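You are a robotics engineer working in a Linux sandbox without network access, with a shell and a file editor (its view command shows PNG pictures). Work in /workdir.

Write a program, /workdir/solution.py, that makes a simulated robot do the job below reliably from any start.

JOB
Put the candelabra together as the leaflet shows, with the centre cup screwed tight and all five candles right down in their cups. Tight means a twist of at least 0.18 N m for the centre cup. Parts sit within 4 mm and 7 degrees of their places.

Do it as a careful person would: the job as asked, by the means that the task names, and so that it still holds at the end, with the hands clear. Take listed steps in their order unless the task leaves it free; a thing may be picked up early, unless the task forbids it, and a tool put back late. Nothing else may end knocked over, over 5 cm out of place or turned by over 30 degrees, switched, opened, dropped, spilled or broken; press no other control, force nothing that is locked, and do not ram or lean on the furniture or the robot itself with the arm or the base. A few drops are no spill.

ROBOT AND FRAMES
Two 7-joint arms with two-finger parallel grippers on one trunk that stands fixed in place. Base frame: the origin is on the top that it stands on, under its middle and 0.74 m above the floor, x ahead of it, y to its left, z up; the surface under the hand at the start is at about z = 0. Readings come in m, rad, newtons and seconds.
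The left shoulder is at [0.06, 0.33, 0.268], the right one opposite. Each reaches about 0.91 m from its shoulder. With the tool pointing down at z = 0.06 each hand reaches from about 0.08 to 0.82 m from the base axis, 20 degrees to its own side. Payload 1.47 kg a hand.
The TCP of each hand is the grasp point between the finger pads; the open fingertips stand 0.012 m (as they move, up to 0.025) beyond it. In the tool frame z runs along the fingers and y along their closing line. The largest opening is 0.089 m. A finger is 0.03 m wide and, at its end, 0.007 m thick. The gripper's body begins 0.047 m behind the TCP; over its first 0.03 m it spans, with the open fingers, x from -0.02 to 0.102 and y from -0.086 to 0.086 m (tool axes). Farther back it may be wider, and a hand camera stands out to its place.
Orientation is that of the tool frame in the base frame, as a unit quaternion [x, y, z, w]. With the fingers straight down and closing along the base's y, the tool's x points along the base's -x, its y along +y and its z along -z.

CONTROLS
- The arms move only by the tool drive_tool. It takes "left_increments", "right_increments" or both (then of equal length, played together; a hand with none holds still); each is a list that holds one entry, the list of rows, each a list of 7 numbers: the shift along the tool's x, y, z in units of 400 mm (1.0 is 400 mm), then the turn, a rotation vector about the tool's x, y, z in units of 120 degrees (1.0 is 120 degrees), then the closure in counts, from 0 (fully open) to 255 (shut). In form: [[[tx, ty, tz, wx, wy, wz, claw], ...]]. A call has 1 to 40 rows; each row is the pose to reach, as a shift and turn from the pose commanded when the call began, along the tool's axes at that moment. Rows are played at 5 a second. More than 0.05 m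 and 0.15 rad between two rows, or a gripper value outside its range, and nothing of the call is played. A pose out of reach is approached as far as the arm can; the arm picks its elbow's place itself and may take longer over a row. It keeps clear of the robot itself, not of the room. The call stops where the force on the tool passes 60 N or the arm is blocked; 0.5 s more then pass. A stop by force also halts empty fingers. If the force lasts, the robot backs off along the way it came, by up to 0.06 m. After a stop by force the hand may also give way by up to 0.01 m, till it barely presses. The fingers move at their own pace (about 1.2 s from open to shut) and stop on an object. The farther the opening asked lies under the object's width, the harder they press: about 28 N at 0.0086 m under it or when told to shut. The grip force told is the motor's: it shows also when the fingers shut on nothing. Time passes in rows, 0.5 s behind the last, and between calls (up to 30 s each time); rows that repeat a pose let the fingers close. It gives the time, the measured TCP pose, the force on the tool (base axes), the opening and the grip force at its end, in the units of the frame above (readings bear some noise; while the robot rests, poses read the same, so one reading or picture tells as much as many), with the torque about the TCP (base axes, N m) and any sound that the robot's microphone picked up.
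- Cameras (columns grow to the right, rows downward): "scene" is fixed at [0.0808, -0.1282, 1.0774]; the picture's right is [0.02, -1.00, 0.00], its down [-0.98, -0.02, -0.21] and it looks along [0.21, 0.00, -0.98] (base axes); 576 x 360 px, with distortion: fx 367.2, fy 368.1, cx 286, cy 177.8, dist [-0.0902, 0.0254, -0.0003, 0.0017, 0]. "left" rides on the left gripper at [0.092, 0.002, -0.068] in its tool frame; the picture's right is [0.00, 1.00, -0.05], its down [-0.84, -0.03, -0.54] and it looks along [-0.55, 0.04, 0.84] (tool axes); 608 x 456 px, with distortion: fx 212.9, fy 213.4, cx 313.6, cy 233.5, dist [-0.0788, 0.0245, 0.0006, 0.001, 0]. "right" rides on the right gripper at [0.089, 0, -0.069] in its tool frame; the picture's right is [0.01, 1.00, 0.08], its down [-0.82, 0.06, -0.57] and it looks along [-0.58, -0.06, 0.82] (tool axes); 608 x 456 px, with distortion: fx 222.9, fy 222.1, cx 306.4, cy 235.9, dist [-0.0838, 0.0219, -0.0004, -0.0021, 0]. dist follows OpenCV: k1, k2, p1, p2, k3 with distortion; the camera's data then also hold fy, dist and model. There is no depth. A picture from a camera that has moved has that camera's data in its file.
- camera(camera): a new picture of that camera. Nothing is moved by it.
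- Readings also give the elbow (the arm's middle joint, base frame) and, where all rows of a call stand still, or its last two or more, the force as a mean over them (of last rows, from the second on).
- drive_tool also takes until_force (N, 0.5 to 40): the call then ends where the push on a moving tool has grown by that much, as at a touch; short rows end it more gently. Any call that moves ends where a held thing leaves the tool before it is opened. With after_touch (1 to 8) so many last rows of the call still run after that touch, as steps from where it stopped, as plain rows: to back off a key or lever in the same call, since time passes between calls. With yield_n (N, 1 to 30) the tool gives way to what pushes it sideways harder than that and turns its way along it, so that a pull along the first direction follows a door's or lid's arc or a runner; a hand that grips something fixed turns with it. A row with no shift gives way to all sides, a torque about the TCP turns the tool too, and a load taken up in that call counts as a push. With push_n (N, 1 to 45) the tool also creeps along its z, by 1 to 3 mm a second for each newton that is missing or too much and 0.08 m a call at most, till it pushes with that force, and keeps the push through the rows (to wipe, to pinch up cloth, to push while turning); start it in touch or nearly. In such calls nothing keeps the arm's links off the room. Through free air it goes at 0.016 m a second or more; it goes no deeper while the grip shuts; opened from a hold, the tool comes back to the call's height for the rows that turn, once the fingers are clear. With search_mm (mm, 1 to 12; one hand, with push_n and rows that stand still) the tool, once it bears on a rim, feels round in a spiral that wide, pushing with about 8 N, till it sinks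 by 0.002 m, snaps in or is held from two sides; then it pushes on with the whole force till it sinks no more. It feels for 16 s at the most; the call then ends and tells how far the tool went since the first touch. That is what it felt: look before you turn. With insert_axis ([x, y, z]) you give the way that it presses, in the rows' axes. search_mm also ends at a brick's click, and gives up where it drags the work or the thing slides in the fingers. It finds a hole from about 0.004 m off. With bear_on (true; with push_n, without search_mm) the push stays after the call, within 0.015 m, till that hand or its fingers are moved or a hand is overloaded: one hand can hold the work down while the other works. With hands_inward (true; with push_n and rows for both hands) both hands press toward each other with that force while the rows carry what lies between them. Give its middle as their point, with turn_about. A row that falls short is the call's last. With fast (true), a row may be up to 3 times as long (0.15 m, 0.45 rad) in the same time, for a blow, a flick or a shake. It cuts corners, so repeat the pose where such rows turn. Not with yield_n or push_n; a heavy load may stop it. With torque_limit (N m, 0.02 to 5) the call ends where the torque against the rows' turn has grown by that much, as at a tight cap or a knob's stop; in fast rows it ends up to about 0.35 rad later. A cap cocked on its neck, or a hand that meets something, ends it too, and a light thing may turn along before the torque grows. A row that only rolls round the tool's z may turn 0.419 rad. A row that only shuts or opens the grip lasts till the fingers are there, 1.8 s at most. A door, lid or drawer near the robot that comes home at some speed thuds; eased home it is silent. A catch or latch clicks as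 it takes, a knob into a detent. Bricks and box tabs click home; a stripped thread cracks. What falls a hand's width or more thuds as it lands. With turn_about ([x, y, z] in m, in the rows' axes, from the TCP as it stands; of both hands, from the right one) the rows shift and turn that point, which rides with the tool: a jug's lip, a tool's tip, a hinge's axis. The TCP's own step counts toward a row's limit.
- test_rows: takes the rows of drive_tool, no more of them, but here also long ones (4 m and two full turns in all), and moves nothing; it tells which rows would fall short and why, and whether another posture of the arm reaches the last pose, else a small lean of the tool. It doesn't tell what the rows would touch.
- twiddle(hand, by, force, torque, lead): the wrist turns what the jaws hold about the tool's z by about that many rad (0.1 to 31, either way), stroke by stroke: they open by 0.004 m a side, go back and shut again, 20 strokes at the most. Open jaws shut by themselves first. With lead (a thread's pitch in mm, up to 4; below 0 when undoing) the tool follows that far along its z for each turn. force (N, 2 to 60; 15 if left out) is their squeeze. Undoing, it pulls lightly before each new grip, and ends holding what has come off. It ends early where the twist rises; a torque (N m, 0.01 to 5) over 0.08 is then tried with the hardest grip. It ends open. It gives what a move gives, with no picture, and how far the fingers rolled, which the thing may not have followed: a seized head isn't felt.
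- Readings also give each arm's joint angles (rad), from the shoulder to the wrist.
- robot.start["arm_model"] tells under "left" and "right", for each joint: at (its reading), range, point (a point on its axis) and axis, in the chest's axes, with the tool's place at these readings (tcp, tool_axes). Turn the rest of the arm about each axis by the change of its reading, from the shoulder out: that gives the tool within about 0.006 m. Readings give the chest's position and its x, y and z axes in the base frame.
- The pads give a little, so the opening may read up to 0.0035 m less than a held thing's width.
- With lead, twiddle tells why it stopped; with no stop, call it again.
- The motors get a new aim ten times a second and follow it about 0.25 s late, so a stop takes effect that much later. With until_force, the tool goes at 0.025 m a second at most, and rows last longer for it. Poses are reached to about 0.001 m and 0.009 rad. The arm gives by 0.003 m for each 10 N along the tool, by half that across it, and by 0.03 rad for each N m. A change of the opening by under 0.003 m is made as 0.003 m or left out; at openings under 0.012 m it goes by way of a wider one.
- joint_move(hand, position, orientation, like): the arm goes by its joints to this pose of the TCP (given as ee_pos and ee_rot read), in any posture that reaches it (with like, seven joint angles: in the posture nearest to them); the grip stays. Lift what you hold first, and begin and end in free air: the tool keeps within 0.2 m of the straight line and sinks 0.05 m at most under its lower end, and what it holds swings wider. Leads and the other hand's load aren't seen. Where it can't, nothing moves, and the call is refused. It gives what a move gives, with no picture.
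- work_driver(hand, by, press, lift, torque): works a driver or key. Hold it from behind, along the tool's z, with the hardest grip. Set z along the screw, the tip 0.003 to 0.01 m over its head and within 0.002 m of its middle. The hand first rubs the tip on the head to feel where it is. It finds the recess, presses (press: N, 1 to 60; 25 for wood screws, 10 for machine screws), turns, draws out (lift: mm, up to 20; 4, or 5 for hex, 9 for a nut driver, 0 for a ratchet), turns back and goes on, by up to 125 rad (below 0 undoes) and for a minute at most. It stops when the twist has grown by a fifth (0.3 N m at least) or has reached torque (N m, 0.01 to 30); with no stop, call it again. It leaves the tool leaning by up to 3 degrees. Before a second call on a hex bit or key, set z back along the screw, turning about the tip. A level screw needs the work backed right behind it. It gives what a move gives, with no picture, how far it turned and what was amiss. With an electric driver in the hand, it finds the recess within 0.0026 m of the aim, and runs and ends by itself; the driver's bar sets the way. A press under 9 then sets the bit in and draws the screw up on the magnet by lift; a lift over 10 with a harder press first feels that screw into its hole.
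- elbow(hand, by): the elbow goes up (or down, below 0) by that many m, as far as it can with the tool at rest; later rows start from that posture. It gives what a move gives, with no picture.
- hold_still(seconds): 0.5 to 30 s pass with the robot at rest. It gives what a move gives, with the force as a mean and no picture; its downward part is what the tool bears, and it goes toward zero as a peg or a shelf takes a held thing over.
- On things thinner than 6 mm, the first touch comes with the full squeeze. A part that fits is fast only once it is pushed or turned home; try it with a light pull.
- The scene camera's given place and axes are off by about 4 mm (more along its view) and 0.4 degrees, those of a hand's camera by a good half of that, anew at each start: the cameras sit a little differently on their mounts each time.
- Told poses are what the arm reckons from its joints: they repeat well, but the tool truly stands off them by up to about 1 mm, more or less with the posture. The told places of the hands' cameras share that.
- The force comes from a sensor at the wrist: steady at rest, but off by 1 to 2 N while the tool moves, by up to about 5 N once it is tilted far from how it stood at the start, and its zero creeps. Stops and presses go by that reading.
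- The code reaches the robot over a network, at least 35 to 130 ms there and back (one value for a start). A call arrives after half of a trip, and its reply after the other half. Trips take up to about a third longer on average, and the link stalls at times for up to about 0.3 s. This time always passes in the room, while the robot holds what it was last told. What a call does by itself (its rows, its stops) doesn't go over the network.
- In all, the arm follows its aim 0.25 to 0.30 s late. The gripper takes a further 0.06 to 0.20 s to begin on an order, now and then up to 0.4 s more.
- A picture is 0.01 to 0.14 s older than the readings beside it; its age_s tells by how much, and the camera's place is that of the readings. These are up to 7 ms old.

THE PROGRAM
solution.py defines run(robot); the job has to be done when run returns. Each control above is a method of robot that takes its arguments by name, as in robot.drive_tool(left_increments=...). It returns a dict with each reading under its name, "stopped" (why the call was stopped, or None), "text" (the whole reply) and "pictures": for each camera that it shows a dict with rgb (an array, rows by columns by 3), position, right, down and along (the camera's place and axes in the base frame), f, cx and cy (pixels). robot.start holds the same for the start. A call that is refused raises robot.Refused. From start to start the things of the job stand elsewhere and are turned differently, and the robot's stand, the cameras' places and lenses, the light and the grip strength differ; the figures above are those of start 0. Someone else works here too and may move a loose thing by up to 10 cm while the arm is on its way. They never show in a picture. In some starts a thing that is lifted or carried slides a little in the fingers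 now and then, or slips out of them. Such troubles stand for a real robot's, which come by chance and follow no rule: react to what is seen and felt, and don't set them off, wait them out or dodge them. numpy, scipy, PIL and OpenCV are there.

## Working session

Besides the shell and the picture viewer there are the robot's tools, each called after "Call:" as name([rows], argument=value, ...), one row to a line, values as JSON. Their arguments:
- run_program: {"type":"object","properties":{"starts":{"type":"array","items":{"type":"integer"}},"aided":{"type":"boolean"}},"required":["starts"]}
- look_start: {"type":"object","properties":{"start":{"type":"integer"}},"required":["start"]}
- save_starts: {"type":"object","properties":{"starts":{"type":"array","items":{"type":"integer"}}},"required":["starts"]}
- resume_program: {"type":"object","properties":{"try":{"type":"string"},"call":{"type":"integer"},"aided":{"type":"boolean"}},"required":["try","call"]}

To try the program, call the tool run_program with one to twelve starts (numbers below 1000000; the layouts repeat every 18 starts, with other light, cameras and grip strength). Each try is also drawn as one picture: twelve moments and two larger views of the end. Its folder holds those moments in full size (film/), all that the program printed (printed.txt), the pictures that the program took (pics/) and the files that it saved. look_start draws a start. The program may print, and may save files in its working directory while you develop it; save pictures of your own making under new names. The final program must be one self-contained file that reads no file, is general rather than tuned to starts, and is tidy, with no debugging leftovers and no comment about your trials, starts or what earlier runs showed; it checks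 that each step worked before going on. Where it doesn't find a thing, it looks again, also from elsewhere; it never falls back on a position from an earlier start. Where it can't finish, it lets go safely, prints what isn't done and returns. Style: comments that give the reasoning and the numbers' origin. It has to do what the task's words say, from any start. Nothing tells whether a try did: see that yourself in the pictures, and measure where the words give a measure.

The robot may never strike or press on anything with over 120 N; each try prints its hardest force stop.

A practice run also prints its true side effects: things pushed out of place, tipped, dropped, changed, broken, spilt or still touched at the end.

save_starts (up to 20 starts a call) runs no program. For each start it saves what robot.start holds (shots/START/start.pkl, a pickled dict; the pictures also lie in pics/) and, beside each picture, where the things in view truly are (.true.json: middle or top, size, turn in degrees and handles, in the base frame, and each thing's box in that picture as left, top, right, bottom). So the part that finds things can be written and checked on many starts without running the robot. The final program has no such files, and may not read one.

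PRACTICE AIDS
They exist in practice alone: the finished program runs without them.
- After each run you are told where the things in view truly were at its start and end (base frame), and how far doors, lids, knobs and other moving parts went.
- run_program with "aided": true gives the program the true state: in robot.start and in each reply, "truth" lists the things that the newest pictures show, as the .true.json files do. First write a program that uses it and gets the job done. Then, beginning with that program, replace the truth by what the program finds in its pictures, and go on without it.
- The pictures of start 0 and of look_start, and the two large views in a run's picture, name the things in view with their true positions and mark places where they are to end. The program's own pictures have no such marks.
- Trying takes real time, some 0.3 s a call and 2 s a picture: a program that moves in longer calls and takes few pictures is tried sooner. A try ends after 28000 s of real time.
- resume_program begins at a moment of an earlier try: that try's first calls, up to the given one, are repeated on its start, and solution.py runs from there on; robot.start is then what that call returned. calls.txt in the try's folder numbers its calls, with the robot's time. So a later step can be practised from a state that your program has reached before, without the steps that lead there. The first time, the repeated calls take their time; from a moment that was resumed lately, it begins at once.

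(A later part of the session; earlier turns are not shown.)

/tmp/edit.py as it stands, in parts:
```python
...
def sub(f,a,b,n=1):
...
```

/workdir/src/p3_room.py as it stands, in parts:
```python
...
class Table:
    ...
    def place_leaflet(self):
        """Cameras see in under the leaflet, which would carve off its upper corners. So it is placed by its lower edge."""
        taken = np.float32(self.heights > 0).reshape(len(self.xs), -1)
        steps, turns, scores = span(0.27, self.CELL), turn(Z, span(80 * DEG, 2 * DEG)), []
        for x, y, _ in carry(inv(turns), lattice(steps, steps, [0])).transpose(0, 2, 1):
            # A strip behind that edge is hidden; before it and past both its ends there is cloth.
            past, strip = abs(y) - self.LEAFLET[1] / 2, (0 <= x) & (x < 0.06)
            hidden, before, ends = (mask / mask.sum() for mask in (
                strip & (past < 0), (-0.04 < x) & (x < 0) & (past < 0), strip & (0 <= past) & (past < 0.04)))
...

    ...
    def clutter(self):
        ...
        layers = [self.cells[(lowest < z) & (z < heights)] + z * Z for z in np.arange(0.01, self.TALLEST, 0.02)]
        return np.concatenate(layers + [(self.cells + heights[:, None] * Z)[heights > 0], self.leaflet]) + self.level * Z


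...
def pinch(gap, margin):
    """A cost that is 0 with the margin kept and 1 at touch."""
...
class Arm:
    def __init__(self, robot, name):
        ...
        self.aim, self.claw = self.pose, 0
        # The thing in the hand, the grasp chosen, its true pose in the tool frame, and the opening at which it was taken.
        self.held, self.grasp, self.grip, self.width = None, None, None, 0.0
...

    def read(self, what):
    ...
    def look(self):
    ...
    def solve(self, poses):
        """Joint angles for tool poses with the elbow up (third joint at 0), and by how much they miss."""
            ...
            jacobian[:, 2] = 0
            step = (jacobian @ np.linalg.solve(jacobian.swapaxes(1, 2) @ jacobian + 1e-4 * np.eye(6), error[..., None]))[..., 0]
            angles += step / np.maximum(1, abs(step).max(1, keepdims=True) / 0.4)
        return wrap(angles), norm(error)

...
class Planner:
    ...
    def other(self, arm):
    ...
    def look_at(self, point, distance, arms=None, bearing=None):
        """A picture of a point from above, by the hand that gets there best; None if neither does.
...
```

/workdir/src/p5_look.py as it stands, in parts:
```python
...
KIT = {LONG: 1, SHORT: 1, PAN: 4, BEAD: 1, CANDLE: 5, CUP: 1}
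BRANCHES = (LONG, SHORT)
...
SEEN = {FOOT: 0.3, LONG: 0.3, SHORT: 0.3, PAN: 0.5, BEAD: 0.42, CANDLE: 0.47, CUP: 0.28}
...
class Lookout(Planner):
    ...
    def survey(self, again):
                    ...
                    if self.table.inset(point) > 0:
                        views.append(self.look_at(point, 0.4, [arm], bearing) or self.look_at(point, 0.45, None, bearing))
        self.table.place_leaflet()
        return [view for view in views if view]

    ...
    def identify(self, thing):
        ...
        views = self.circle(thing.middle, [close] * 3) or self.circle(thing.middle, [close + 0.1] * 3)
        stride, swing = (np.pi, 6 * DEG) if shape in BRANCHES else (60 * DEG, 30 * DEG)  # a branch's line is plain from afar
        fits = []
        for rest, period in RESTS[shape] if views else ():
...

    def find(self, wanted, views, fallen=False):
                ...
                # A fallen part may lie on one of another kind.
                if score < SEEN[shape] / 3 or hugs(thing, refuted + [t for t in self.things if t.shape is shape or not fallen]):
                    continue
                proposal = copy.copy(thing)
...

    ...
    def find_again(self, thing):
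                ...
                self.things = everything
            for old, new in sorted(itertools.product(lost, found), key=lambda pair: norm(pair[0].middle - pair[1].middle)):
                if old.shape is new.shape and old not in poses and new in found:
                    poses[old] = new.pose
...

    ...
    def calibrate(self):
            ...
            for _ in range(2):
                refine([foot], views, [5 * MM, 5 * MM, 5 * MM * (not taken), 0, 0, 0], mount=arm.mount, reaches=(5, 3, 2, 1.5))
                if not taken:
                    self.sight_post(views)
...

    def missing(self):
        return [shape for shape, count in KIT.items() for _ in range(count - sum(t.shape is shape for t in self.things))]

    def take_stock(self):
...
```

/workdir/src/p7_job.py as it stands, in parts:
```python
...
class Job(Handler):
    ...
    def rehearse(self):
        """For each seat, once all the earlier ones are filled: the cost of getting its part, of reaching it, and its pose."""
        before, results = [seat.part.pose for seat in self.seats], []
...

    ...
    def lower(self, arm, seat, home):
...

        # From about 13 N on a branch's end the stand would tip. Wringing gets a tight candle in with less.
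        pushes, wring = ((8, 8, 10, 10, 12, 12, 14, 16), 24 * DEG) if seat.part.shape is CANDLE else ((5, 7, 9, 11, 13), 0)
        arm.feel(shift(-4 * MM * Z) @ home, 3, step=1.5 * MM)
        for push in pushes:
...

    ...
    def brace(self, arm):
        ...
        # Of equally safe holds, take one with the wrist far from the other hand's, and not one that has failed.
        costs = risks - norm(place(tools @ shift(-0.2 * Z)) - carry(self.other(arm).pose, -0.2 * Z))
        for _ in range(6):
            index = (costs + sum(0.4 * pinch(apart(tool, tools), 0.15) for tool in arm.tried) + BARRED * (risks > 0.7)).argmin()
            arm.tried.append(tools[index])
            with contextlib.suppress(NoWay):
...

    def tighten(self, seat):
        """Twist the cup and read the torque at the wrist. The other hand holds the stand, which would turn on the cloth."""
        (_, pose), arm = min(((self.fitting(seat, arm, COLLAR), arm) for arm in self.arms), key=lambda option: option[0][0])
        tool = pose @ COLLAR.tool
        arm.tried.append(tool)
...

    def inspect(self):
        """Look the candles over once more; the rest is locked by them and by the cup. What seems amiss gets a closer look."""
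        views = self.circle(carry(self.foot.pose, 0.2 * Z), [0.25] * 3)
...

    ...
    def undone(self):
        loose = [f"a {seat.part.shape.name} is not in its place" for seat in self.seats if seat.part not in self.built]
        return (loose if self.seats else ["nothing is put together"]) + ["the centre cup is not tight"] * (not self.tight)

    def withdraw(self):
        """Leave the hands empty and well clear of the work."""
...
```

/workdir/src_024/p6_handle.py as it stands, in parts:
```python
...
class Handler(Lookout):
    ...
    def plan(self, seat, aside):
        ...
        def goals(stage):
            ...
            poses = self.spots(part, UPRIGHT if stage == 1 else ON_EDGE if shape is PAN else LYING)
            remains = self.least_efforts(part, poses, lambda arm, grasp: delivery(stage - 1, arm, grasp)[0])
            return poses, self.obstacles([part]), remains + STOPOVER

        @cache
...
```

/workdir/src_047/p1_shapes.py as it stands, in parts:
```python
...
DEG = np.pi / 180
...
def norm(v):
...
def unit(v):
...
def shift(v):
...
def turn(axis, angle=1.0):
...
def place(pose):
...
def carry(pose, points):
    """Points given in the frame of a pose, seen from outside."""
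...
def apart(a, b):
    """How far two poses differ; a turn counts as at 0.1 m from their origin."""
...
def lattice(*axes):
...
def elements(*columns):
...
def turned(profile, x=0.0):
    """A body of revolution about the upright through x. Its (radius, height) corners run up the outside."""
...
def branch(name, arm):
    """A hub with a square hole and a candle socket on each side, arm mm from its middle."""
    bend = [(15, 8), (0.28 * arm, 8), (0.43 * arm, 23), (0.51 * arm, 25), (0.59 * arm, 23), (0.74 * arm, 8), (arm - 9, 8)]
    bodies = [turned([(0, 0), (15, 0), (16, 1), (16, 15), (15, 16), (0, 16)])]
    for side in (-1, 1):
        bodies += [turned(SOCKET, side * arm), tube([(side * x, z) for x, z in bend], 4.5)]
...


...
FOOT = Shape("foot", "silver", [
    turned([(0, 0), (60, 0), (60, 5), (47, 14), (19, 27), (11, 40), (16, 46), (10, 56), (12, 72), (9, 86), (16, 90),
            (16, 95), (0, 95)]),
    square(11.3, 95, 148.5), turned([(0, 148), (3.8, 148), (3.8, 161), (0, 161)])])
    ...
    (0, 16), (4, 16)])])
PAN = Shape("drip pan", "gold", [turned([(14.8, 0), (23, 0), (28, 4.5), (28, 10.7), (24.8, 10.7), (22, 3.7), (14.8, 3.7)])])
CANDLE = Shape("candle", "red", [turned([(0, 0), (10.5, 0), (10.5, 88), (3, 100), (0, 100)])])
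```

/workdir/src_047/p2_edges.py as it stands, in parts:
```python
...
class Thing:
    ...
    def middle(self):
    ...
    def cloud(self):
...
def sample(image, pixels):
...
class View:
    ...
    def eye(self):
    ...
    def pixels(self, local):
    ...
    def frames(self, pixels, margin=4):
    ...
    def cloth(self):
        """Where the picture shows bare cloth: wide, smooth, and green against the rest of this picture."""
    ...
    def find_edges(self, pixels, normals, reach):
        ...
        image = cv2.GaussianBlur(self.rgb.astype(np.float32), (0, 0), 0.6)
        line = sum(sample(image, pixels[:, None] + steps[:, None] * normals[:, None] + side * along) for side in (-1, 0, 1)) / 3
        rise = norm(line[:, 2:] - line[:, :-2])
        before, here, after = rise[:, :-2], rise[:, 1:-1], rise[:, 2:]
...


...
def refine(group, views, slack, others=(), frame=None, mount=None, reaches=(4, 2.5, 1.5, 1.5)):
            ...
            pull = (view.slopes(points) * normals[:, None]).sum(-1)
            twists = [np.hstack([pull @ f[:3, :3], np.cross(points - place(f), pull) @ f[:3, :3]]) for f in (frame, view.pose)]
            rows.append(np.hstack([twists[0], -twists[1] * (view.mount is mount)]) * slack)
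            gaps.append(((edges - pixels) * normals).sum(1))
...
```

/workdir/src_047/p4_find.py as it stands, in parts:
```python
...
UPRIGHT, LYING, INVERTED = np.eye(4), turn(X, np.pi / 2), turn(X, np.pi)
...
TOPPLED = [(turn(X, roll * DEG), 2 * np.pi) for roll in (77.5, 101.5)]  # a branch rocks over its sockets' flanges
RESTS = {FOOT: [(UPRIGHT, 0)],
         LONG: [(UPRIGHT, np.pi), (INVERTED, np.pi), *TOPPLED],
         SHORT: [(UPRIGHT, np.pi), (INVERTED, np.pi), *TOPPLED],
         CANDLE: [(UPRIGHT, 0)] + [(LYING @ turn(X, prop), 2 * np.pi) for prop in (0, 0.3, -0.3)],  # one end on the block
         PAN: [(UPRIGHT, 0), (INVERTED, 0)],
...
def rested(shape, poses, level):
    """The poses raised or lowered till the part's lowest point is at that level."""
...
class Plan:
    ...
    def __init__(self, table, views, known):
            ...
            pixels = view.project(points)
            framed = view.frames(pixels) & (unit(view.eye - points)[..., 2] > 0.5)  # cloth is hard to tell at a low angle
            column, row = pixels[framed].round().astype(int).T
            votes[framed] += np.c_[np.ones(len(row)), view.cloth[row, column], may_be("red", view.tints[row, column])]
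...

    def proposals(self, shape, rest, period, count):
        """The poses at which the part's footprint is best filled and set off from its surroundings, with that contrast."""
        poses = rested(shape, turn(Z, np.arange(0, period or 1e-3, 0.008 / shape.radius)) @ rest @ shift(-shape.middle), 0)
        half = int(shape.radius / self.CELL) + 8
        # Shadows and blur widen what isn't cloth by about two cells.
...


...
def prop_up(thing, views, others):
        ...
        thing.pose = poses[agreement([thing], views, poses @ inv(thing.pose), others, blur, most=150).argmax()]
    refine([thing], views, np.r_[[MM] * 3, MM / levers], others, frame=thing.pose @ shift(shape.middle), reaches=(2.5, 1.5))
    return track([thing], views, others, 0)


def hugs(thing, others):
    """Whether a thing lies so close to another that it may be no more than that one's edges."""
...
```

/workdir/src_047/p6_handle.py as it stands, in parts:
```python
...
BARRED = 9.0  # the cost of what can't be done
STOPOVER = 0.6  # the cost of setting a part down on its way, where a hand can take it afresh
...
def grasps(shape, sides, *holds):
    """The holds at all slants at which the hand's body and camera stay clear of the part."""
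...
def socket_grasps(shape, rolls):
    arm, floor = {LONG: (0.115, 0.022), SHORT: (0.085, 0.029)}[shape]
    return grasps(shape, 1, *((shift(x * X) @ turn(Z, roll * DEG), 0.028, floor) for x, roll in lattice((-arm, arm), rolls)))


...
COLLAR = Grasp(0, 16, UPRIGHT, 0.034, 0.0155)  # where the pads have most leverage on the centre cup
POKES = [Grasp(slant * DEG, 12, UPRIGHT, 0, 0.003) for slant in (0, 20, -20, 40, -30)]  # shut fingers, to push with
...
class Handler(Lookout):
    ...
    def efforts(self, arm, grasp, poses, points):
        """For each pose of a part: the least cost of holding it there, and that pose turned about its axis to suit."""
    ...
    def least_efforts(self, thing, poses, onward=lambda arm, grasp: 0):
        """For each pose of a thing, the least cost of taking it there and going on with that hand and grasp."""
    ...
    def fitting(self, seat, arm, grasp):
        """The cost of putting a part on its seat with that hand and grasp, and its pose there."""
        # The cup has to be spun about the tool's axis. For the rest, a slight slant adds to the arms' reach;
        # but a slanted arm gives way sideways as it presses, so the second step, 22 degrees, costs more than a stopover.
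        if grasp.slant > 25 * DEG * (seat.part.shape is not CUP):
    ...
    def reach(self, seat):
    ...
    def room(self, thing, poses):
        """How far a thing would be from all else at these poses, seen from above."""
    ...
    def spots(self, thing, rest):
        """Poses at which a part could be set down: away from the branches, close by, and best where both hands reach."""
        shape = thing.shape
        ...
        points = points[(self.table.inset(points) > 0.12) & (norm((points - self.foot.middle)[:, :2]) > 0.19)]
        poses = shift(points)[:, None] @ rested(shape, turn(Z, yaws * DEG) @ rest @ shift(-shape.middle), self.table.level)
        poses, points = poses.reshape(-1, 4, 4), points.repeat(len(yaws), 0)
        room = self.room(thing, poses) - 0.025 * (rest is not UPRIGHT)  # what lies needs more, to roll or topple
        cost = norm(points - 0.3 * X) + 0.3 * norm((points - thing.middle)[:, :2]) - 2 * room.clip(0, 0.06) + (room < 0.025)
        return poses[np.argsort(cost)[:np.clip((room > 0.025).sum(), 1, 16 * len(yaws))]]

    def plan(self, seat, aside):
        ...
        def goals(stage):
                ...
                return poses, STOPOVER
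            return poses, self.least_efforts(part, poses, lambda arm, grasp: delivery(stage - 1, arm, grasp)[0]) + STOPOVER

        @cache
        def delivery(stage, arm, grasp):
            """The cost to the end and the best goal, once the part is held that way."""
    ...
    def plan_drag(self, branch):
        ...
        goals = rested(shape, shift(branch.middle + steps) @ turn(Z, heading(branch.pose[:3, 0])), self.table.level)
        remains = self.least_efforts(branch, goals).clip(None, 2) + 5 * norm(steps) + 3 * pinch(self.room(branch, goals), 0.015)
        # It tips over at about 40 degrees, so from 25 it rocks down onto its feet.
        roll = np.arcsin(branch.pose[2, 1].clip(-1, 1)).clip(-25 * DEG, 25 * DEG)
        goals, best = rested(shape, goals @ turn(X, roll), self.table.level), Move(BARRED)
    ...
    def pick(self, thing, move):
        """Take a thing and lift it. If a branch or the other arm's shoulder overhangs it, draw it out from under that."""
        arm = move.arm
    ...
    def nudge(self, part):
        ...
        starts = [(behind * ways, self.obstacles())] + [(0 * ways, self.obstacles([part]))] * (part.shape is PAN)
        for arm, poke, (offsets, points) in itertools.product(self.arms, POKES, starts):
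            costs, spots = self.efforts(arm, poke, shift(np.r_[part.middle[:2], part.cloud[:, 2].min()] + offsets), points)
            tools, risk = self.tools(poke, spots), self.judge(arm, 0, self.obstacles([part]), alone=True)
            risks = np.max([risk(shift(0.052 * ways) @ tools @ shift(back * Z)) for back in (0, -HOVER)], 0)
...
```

```bash
cd /workdir && cat > /tmp/e2.py <<'EOF'
exec(open('dev/edit.py').read())
f='p1_shapes.py'
sub(f,'''(0.59 * arm, 23), (0.74 * arm, 8), (arm - 9, 8)]''','''(0.59 * arm, 23), (0.74 * arm, 8),
            (arm - 9, 8)]''')
sub(f,'''[turned([(14.8, 0), (23, 0), (28, 4.5)''','''[turned([
    (14.8, 0), (23, 0), (28, 4.5)''')
f='p2_edges.py'
sub(f,'''        line = sum(sample(image, pixels[:, None] + steps[:, None] * normals[:, None] + side * along) for side in (-1, 0, 1)) / 3
''','''        probes = pixels[:, None] + steps[:, None] * normals[:, None]
        line = sum(sample(image, probes + side * along) for side in (-1, 0, 1)) / 3
''')
sub(f,'''np.cross(points - place(f), pull) @ f[:3, :3]]) for f in (frame, view.pose)]''','''np.cross(points - place(f), pull) @ f[:3, :3]])
                      for f in (frame, view.pose)]''')
f='p3_room.py'
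sub(f,'''"""Cameras see in under the leaflet, which would carve off its upper corners. So it is placed by its lower edge."""''',
 '''"""Sight lines pass under the leaflet and would carve off its top, so place it by its lower edge."""''')
sub(f,'''        return np.concatenate(layers + [(self.cells + heights[:, None] * Z)[heights > 0], self.leaflet]) + self.level * Z
''','''        tops = (self.cells + heights[:, None] * Z)[heights > 0]
        return np.concatenate([*layers, tops, self.leaflet]) + self.level * Z
''')
sub(f,'''# The thing in the hand, the grasp chosen, its true pose in the tool frame, and the opening at which it was taken.''',
 '''# The thing in the hand, the grasp chosen, its true pose in the tool frame, and the opening on taking it.''')
sub(f,'''            step = (jacobian @ np.linalg.solve(jacobian.swapaxes(1, 2) @ jacobian + 1e-4 * np.eye(6), error[..., None]))[..., 0]
''','''            damped = jacobian.swapaxes(1, 2) @ jacobian + 1e-4 * np.eye(6)
            step = (jacobian @ np.linalg.solve(damped, error[..., None]))[..., 0]
''')
f='p4_find.py'
sub(f,'''RESTS = {FOOT''','''FELLED = [(LYING @ turn(X, prop), 2 * np.pi) for prop in (0, 0.3, -0.3)]  # a candle may have one end on its block
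RESTS = {FOOT''')
sub(f,'''[(UPRIGHT, 0)] + [(LYING @ turn(X, prop), 2 * np.pi) for prop in (0, 0.3, -0.3)],  # one end on the block''','''[(UPRIGHT, 0), *FELLED],''')
sub(f,'''            framed = view.frames(pixels) & (unit(view.eye - points)[..., 2] > 0.5)  # cloth is hard to tell at a low angle
''','''            steep = unit(view.eye - points)[..., 2] > 0.5  # cloth is hard to tell at a low angle
            framed = view.frames(pixels) & steep
''')
sub(f,'''"""The poses at which the part's footprint is best filled and set off from its surroundings, with that contrast."""''',
 '''"""The poses at which the part's footprint stands out most from its surroundings, with that contrast."""''')
sub(f,'''        poses = rested(shape, turn(Z, np.arange(0, period or 1e-3, 0.008 / shape.radius)) @ rest @ shift(-shape.middle), 0)
''','''        yaws = np.arange(0, period or 1e-3, 0.008 / shape.radius)
        poses = rested(shape, turn(Z, yaws) @ rest @ shift(-shape.middle), 0)
''')
sub(f,'''MM / levers], others, frame=thing.pose''','''MM / levers], others,
           frame=thing.pose''')
f='p5_look.py'
sub(f,'''                        views.append(self.look_at(point, 0.4, [arm], bearing) or self.look_at(point, 0.45, None, bearing))
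''','''                        view = self.look_at(point, 0.4, [arm], bearing)
                        views.append(view or self.look_at(point, 0.45, None, bearing))
''')
sub(f,'''        stride, swing = (np.pi, 6 * DEG) if shape in BRANCHES else (60 * DEG, 30 * DEG)  # a branch's line is plain from afar
''','''        # A branch's line is plain from afar; for the small parts every heading is tried.
        stride, swing = (np.pi, 6 * DEG) if shape in BRANCHES else (60 * DEG, 30 * DEG)
''')
sub(f,'''                if score < SEEN[shape] / 3 or hugs(thing, refuted + [t for t in self.things if t.shape is shape or not fallen]):
''','''                rivals = refuted + [t for t in self.things if t.shape is shape or not fallen]
                if score < SEEN[shape] / 3 or hugs(thing, rivals):
''')
sub(f,'''            for old, new in sorted(itertools.product(lost, found), key=lambda pair: norm(pair[0].middle - pair[1].middle)):
''','''            pairs = itertools.product(lost, found)
            for old, new in sorted(pairs, key=lambda pair: norm(pair[0].middle - pair[1].middle)):
''')
sub(f,'''(not taken), 0, 0, 0], mount=arm.mount, reaches''','''(not taken), 0, 0, 0],
                       mount=arm.mount, reaches''')
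sub(f,'''        return [shape for shape, count in KIT.items() for _ in range(count - sum(t.shape is shape for t in self.things))]
''','''        return list((collections.Counter(KIT) - collections.Counter(t.shape for t in self.things)).elements())
''')
f='p6_handle.py'
sub(f,'''    return grasps(shape, 1, *((shift(x * X) @ turn(Z, roll * DEG), 0.028, floor) for x, roll in lattice((-arm, arm), rolls)))
''','''    frames = [shift(x * X) @ turn(Z, roll * DEG) for x, roll in lattice((-arm, arm), rolls)]
    return grasps(shape, 1, *((frame, 0.028, floor) for frame in frames))
''')
sub(f,'''# but a slanted arm gives way sideways as it presses, so the second step, 22 degrees, costs more than a stopover.''',
 '''# but a slanted arm gives way sideways as it presses, so 22 degrees cost more than a stopover.''')
sub(f,'''"""Poses at which a part could be set down: away from the branches, close by, and best where both hands reach."""''',
 '''"""Poses to set a part down at: away from the branches, close by, and best where both hands reach."""''')
sub(f,'''        poses = shift(points)[:, None] @ rested(shape, turn(Z, yaws * DEG) @ rest @ shift(-shape.middle), self.table.level)
        poses, points = poses.reshape(-1, 4, 4), points.repeat(len(yaws), 0)
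''','''        poses = rested(shape, turn(Z, yaws * DEG) @ rest @ shift(-shape.middle), self.table.level)
        poses, points = (shift(points)[:, None] @ poses).reshape(-1, 4, 4), points.repeat(len(yaws), 0)
''')
sub(f,'''        cost = norm(points - 0.3 * X) + 0.3 * norm((points - thing.middle)[:, :2]) - 2 * room.clip(0, 0.06) + (room < 0.025)
''','''        cost = norm(points - 0.3 * X) + 0.3 * norm((points - thing.middle)[:, :2])
        cost += (room < 0.025) - 2 * room.clip(0, 0.06)
''')
sub(f,'''            return poses, self.least_efforts(part, poses, lambda arm, grasp: delivery(stage - 1, arm, grasp)[0]) + STOPOVER
''','''            remains = self.least_efforts(part, poses, lambda arm, grasp: delivery(stage - 1, arm, grasp)[0])
            return poses, remains + STOPOVER
''')
sub(f,'''        remains = self.least_efforts(branch, goals).clip(None, 2) + 5 * norm(steps) + 3 * pinch(self.room(branch, goals), 0.015)
''','''        remains = self.least_efforts(branch, goals).clip(None, 2) + 5 * norm(steps)
        remains += 3 * pinch(self.room(branch, goals), 0.015)
''')
sub(f,'''"""Take a thing and lift it. If a branch or the other arm's shoulder overhangs it, draw it out from under that."""''',
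 '''"""Take a thing and lift it. Under a branch or the other arm's shoulder, draw it out sideways first."""''')
sub(f,'''        for arm, poke, (offsets, points) in itertools.product(self.arms, POKES, starts):
            costs, spots = self.efforts(arm, poke, shift(np.r_[part.middle[:2], part.cloud[:, 2].min()] + offsets), points)
''','''        underside = np.r_[part.middle[:2], part.cloud[:, 2].min()]
        for arm, poke, (offsets, points) in itertools.product(self.arms, POKES, starts):
            costs, spots = self.efforts(arm, poke, shift(underside + offsets), points)
''')
f='p7_job.py'
sub(f,'''"""For each seat, once all the earlier ones are filled: the cost of getting its part, of reaching it, and its pose."""''',
 '''"""For each seat, with the earlier ones filled: the cost of getting its part, of reaching it, and its pose."""''')
sub(f,'''        pushes, wring = ((8, 8, 10, 10, 12, 12, 14, 16), 24 * DEG) if seat.part.shape is CANDLE else ((5, 7, 9, 11, 13), 0)
''','''        wring = 24 * DEG * (seat.part.shape is CANDLE)
        pushes = (8, 8, 10, 10, 12, 12, 14, 16) if wring else (5, 7, 9, 11, 13)
''')
sub(f,'''            index = (costs + sum(0.4 * pinch(apart(tool, tools), 0.15) for tool in arm.tried) + BARRED * (risks > 0.7)).argmin()
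''','''            index = (costs + sum(0.4 * pinch(apart(tool, tools), 0.15) for tool in arm.tried)).argmin()
''')
sub(f,'''carry(self.other(arm).pose, -0.2 * Z))
''','''carry(self.other(arm).pose, -0.2 * Z))
        costs += BARRED * (risks > 0.7)
''')
sub(f,'''"""Twist the cup and read the torque at the wrist. The other hand holds the stand, which would turn on the cloth."""''',
 '''"""Twist the cup and read the torque at the wrist. The other hand keeps the stand from turning along."""''')
sub(f,'''        (_, pose), arm = min(((self.fitting(seat, arm, COLLAR), arm) for arm in self.arms), key=lambda option: option[0][0])
''','''        options = [(*self.fitting(seat, arm, COLLAR), arm) for arm in self.arms]
        _, pose, arm = min(options, key=lambda option: option[0])
''')
sub(f,'''"""Look the candles over once more; the rest is locked by them and by the cup. What seems amiss gets a closer look."""''',
 '''"""Look the candles over once more (they and the cup lock the rest), and closely at what seems amiss."""''')
sub(f,'''        return (loose if self.seats else ["nothing is put together"]) + ["the centre cup is not tight"] * (not self.tight)
''','''        if not self.seats:
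            return ["nothing is put together"]
        return loose + ["the centre cup is not tight"] * (not self.tight)
''')
sub(f,'''        loose = [f"a {seat.part.shape.name} is not in its place" for seat in self.seats if seat.part not in self.built]
        if not self.seats:
            return ["nothing is put together"]
''','''        if not self.seats:
            return ["nothing is put together"]
        loose = [f"a {seat.part.shape.name} is not in its place" for seat in self.seats if seat.part not in self.built]
''')
EOF
python3 /tmp/e2.py; awk 'length > 120 {print FILENAME":"FNR": "length": "$0}' src/p*.py; dev/build.sh; python3 -m pyflakes --version 2>&1 | head -1; cat dev/smoke2.py | cut -c1-200
```

```text
python3.13: No module named pyflakes
__name__='x'
exec(open('dev/smoke.py').read())
d=sys.argv[1]; V,M,L=run_views(d,False); r=Fake(); job,seat=restore(d,int(sys.argv[2]),r); stub(job,r,V[0])
Trouble.__init__=lambda s,*a:print('TROUBLE',*a)
_m=Arm.move
def move(a,*g):
    if len(g)>1: print('   SIDESTEP',place(g[1])-place(g[0]))
    _m(a,*g)
Arm.move=move
job.sight_held=lambda *a:True
_p=job.plan
def plan(seat,aside):
    m=_p(seat,aside); print(seat.part.shape.name,say(m) if m.arm else None); return m
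job.plan=plan
job.work(); job.withdraw(); print(job.undone(),r.calls)
```

```bash
cd /workdir && timeout 500 python3 dev/smoke2.py runs/044_start401 0 2>&1 | cut -c1-160 | tail -25; cat src/p[1-7]*.py > solution.py && python3 -c "import solution" && wc -l solution.py && grep -n "print(\|open(" solution.py
```

```text
long branch left slant 0 cost 1.32 from [ 0.6   0.16 -0.01]/0 to [0.32 0.07 0.09]/0 fit
bead right slant 0 cost 0.22 from [ 0.38  0.23 -0.01]/0 to [0.32 0.07 0.11]/0 fit
short branch right slant 0 cost 0.29 from [ 0.4  -0.14 -0.01]/0 to [0.32 0.07 0.13]/0 fit
centre cup left slant -22 cost 1.18 from [ 0.32 -0.06 -0.01]/0 to [ 0.46 -0.08 -0.01]/0 carry
centre cup left slant 0 cost 0.15 from [ 0.46 -0.08 -0.01]/0 to [0.32 0.07 0.14]/0 fit
drip pan left slant 62 cost 1.89 from [ 0.44  0.05 -0.01]/0 to [ 0.46 -0.08 -0.01]/0 carry
   SIDESTEP [ 0.   -0.04  0.  ]
drip pan left slant 0 cost 0.12 from [ 0.46 -0.08 -0.01]/0 to [0.44 0.07 0.11]/0 fit
drip pan right slant 0 cost 0.23 from [ 0.46  0.17 -0.01]/0 to [0.21 0.08 0.11]/0 fit
drip pan right slant -12 cost 0.60 from [ 0.2   0.23 -0.01]/0 to [0.33 0.16 0.15]/0 fit
drip pan left slant 0 cost 0.16 from [ 0.47  0.26 -0.01]/0 to [ 0.32 -0.01  0.15]/0 fit
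candle left slant 0 cost 0.14 from [ 0.2  -0.05 -0.  ]/0 to [0.44 0.07 0.11]/0 fit
candle left slant -12 cost 0.67 from [ 0.23 -0.12 -0.  ]/0 to [0.21 0.08 0.11]/0 fit
candle left slant 0 cost 0.27 from [ 0.16 -0.1  -0.  ]/0 to [0.33 0.16 0.15]/0 fit
candle left slant 0 cost 0.10 from [ 0.19 -0.16 -0.  ]/0 to [ 0.32 -0.01  0.15]/0 fit
candle left slant -12 cost 0.57 from [ 0.12 -0.15 -0.  ]/0 to [0.32 0.07 0.17]/0 fit
[] 276
1975 solution.py
1973:        print("Stopped:", trouble)
1975:    print("Not done: " + "; ".join(job.undone()) if job.undone() else "The candelabra is put together.")
```

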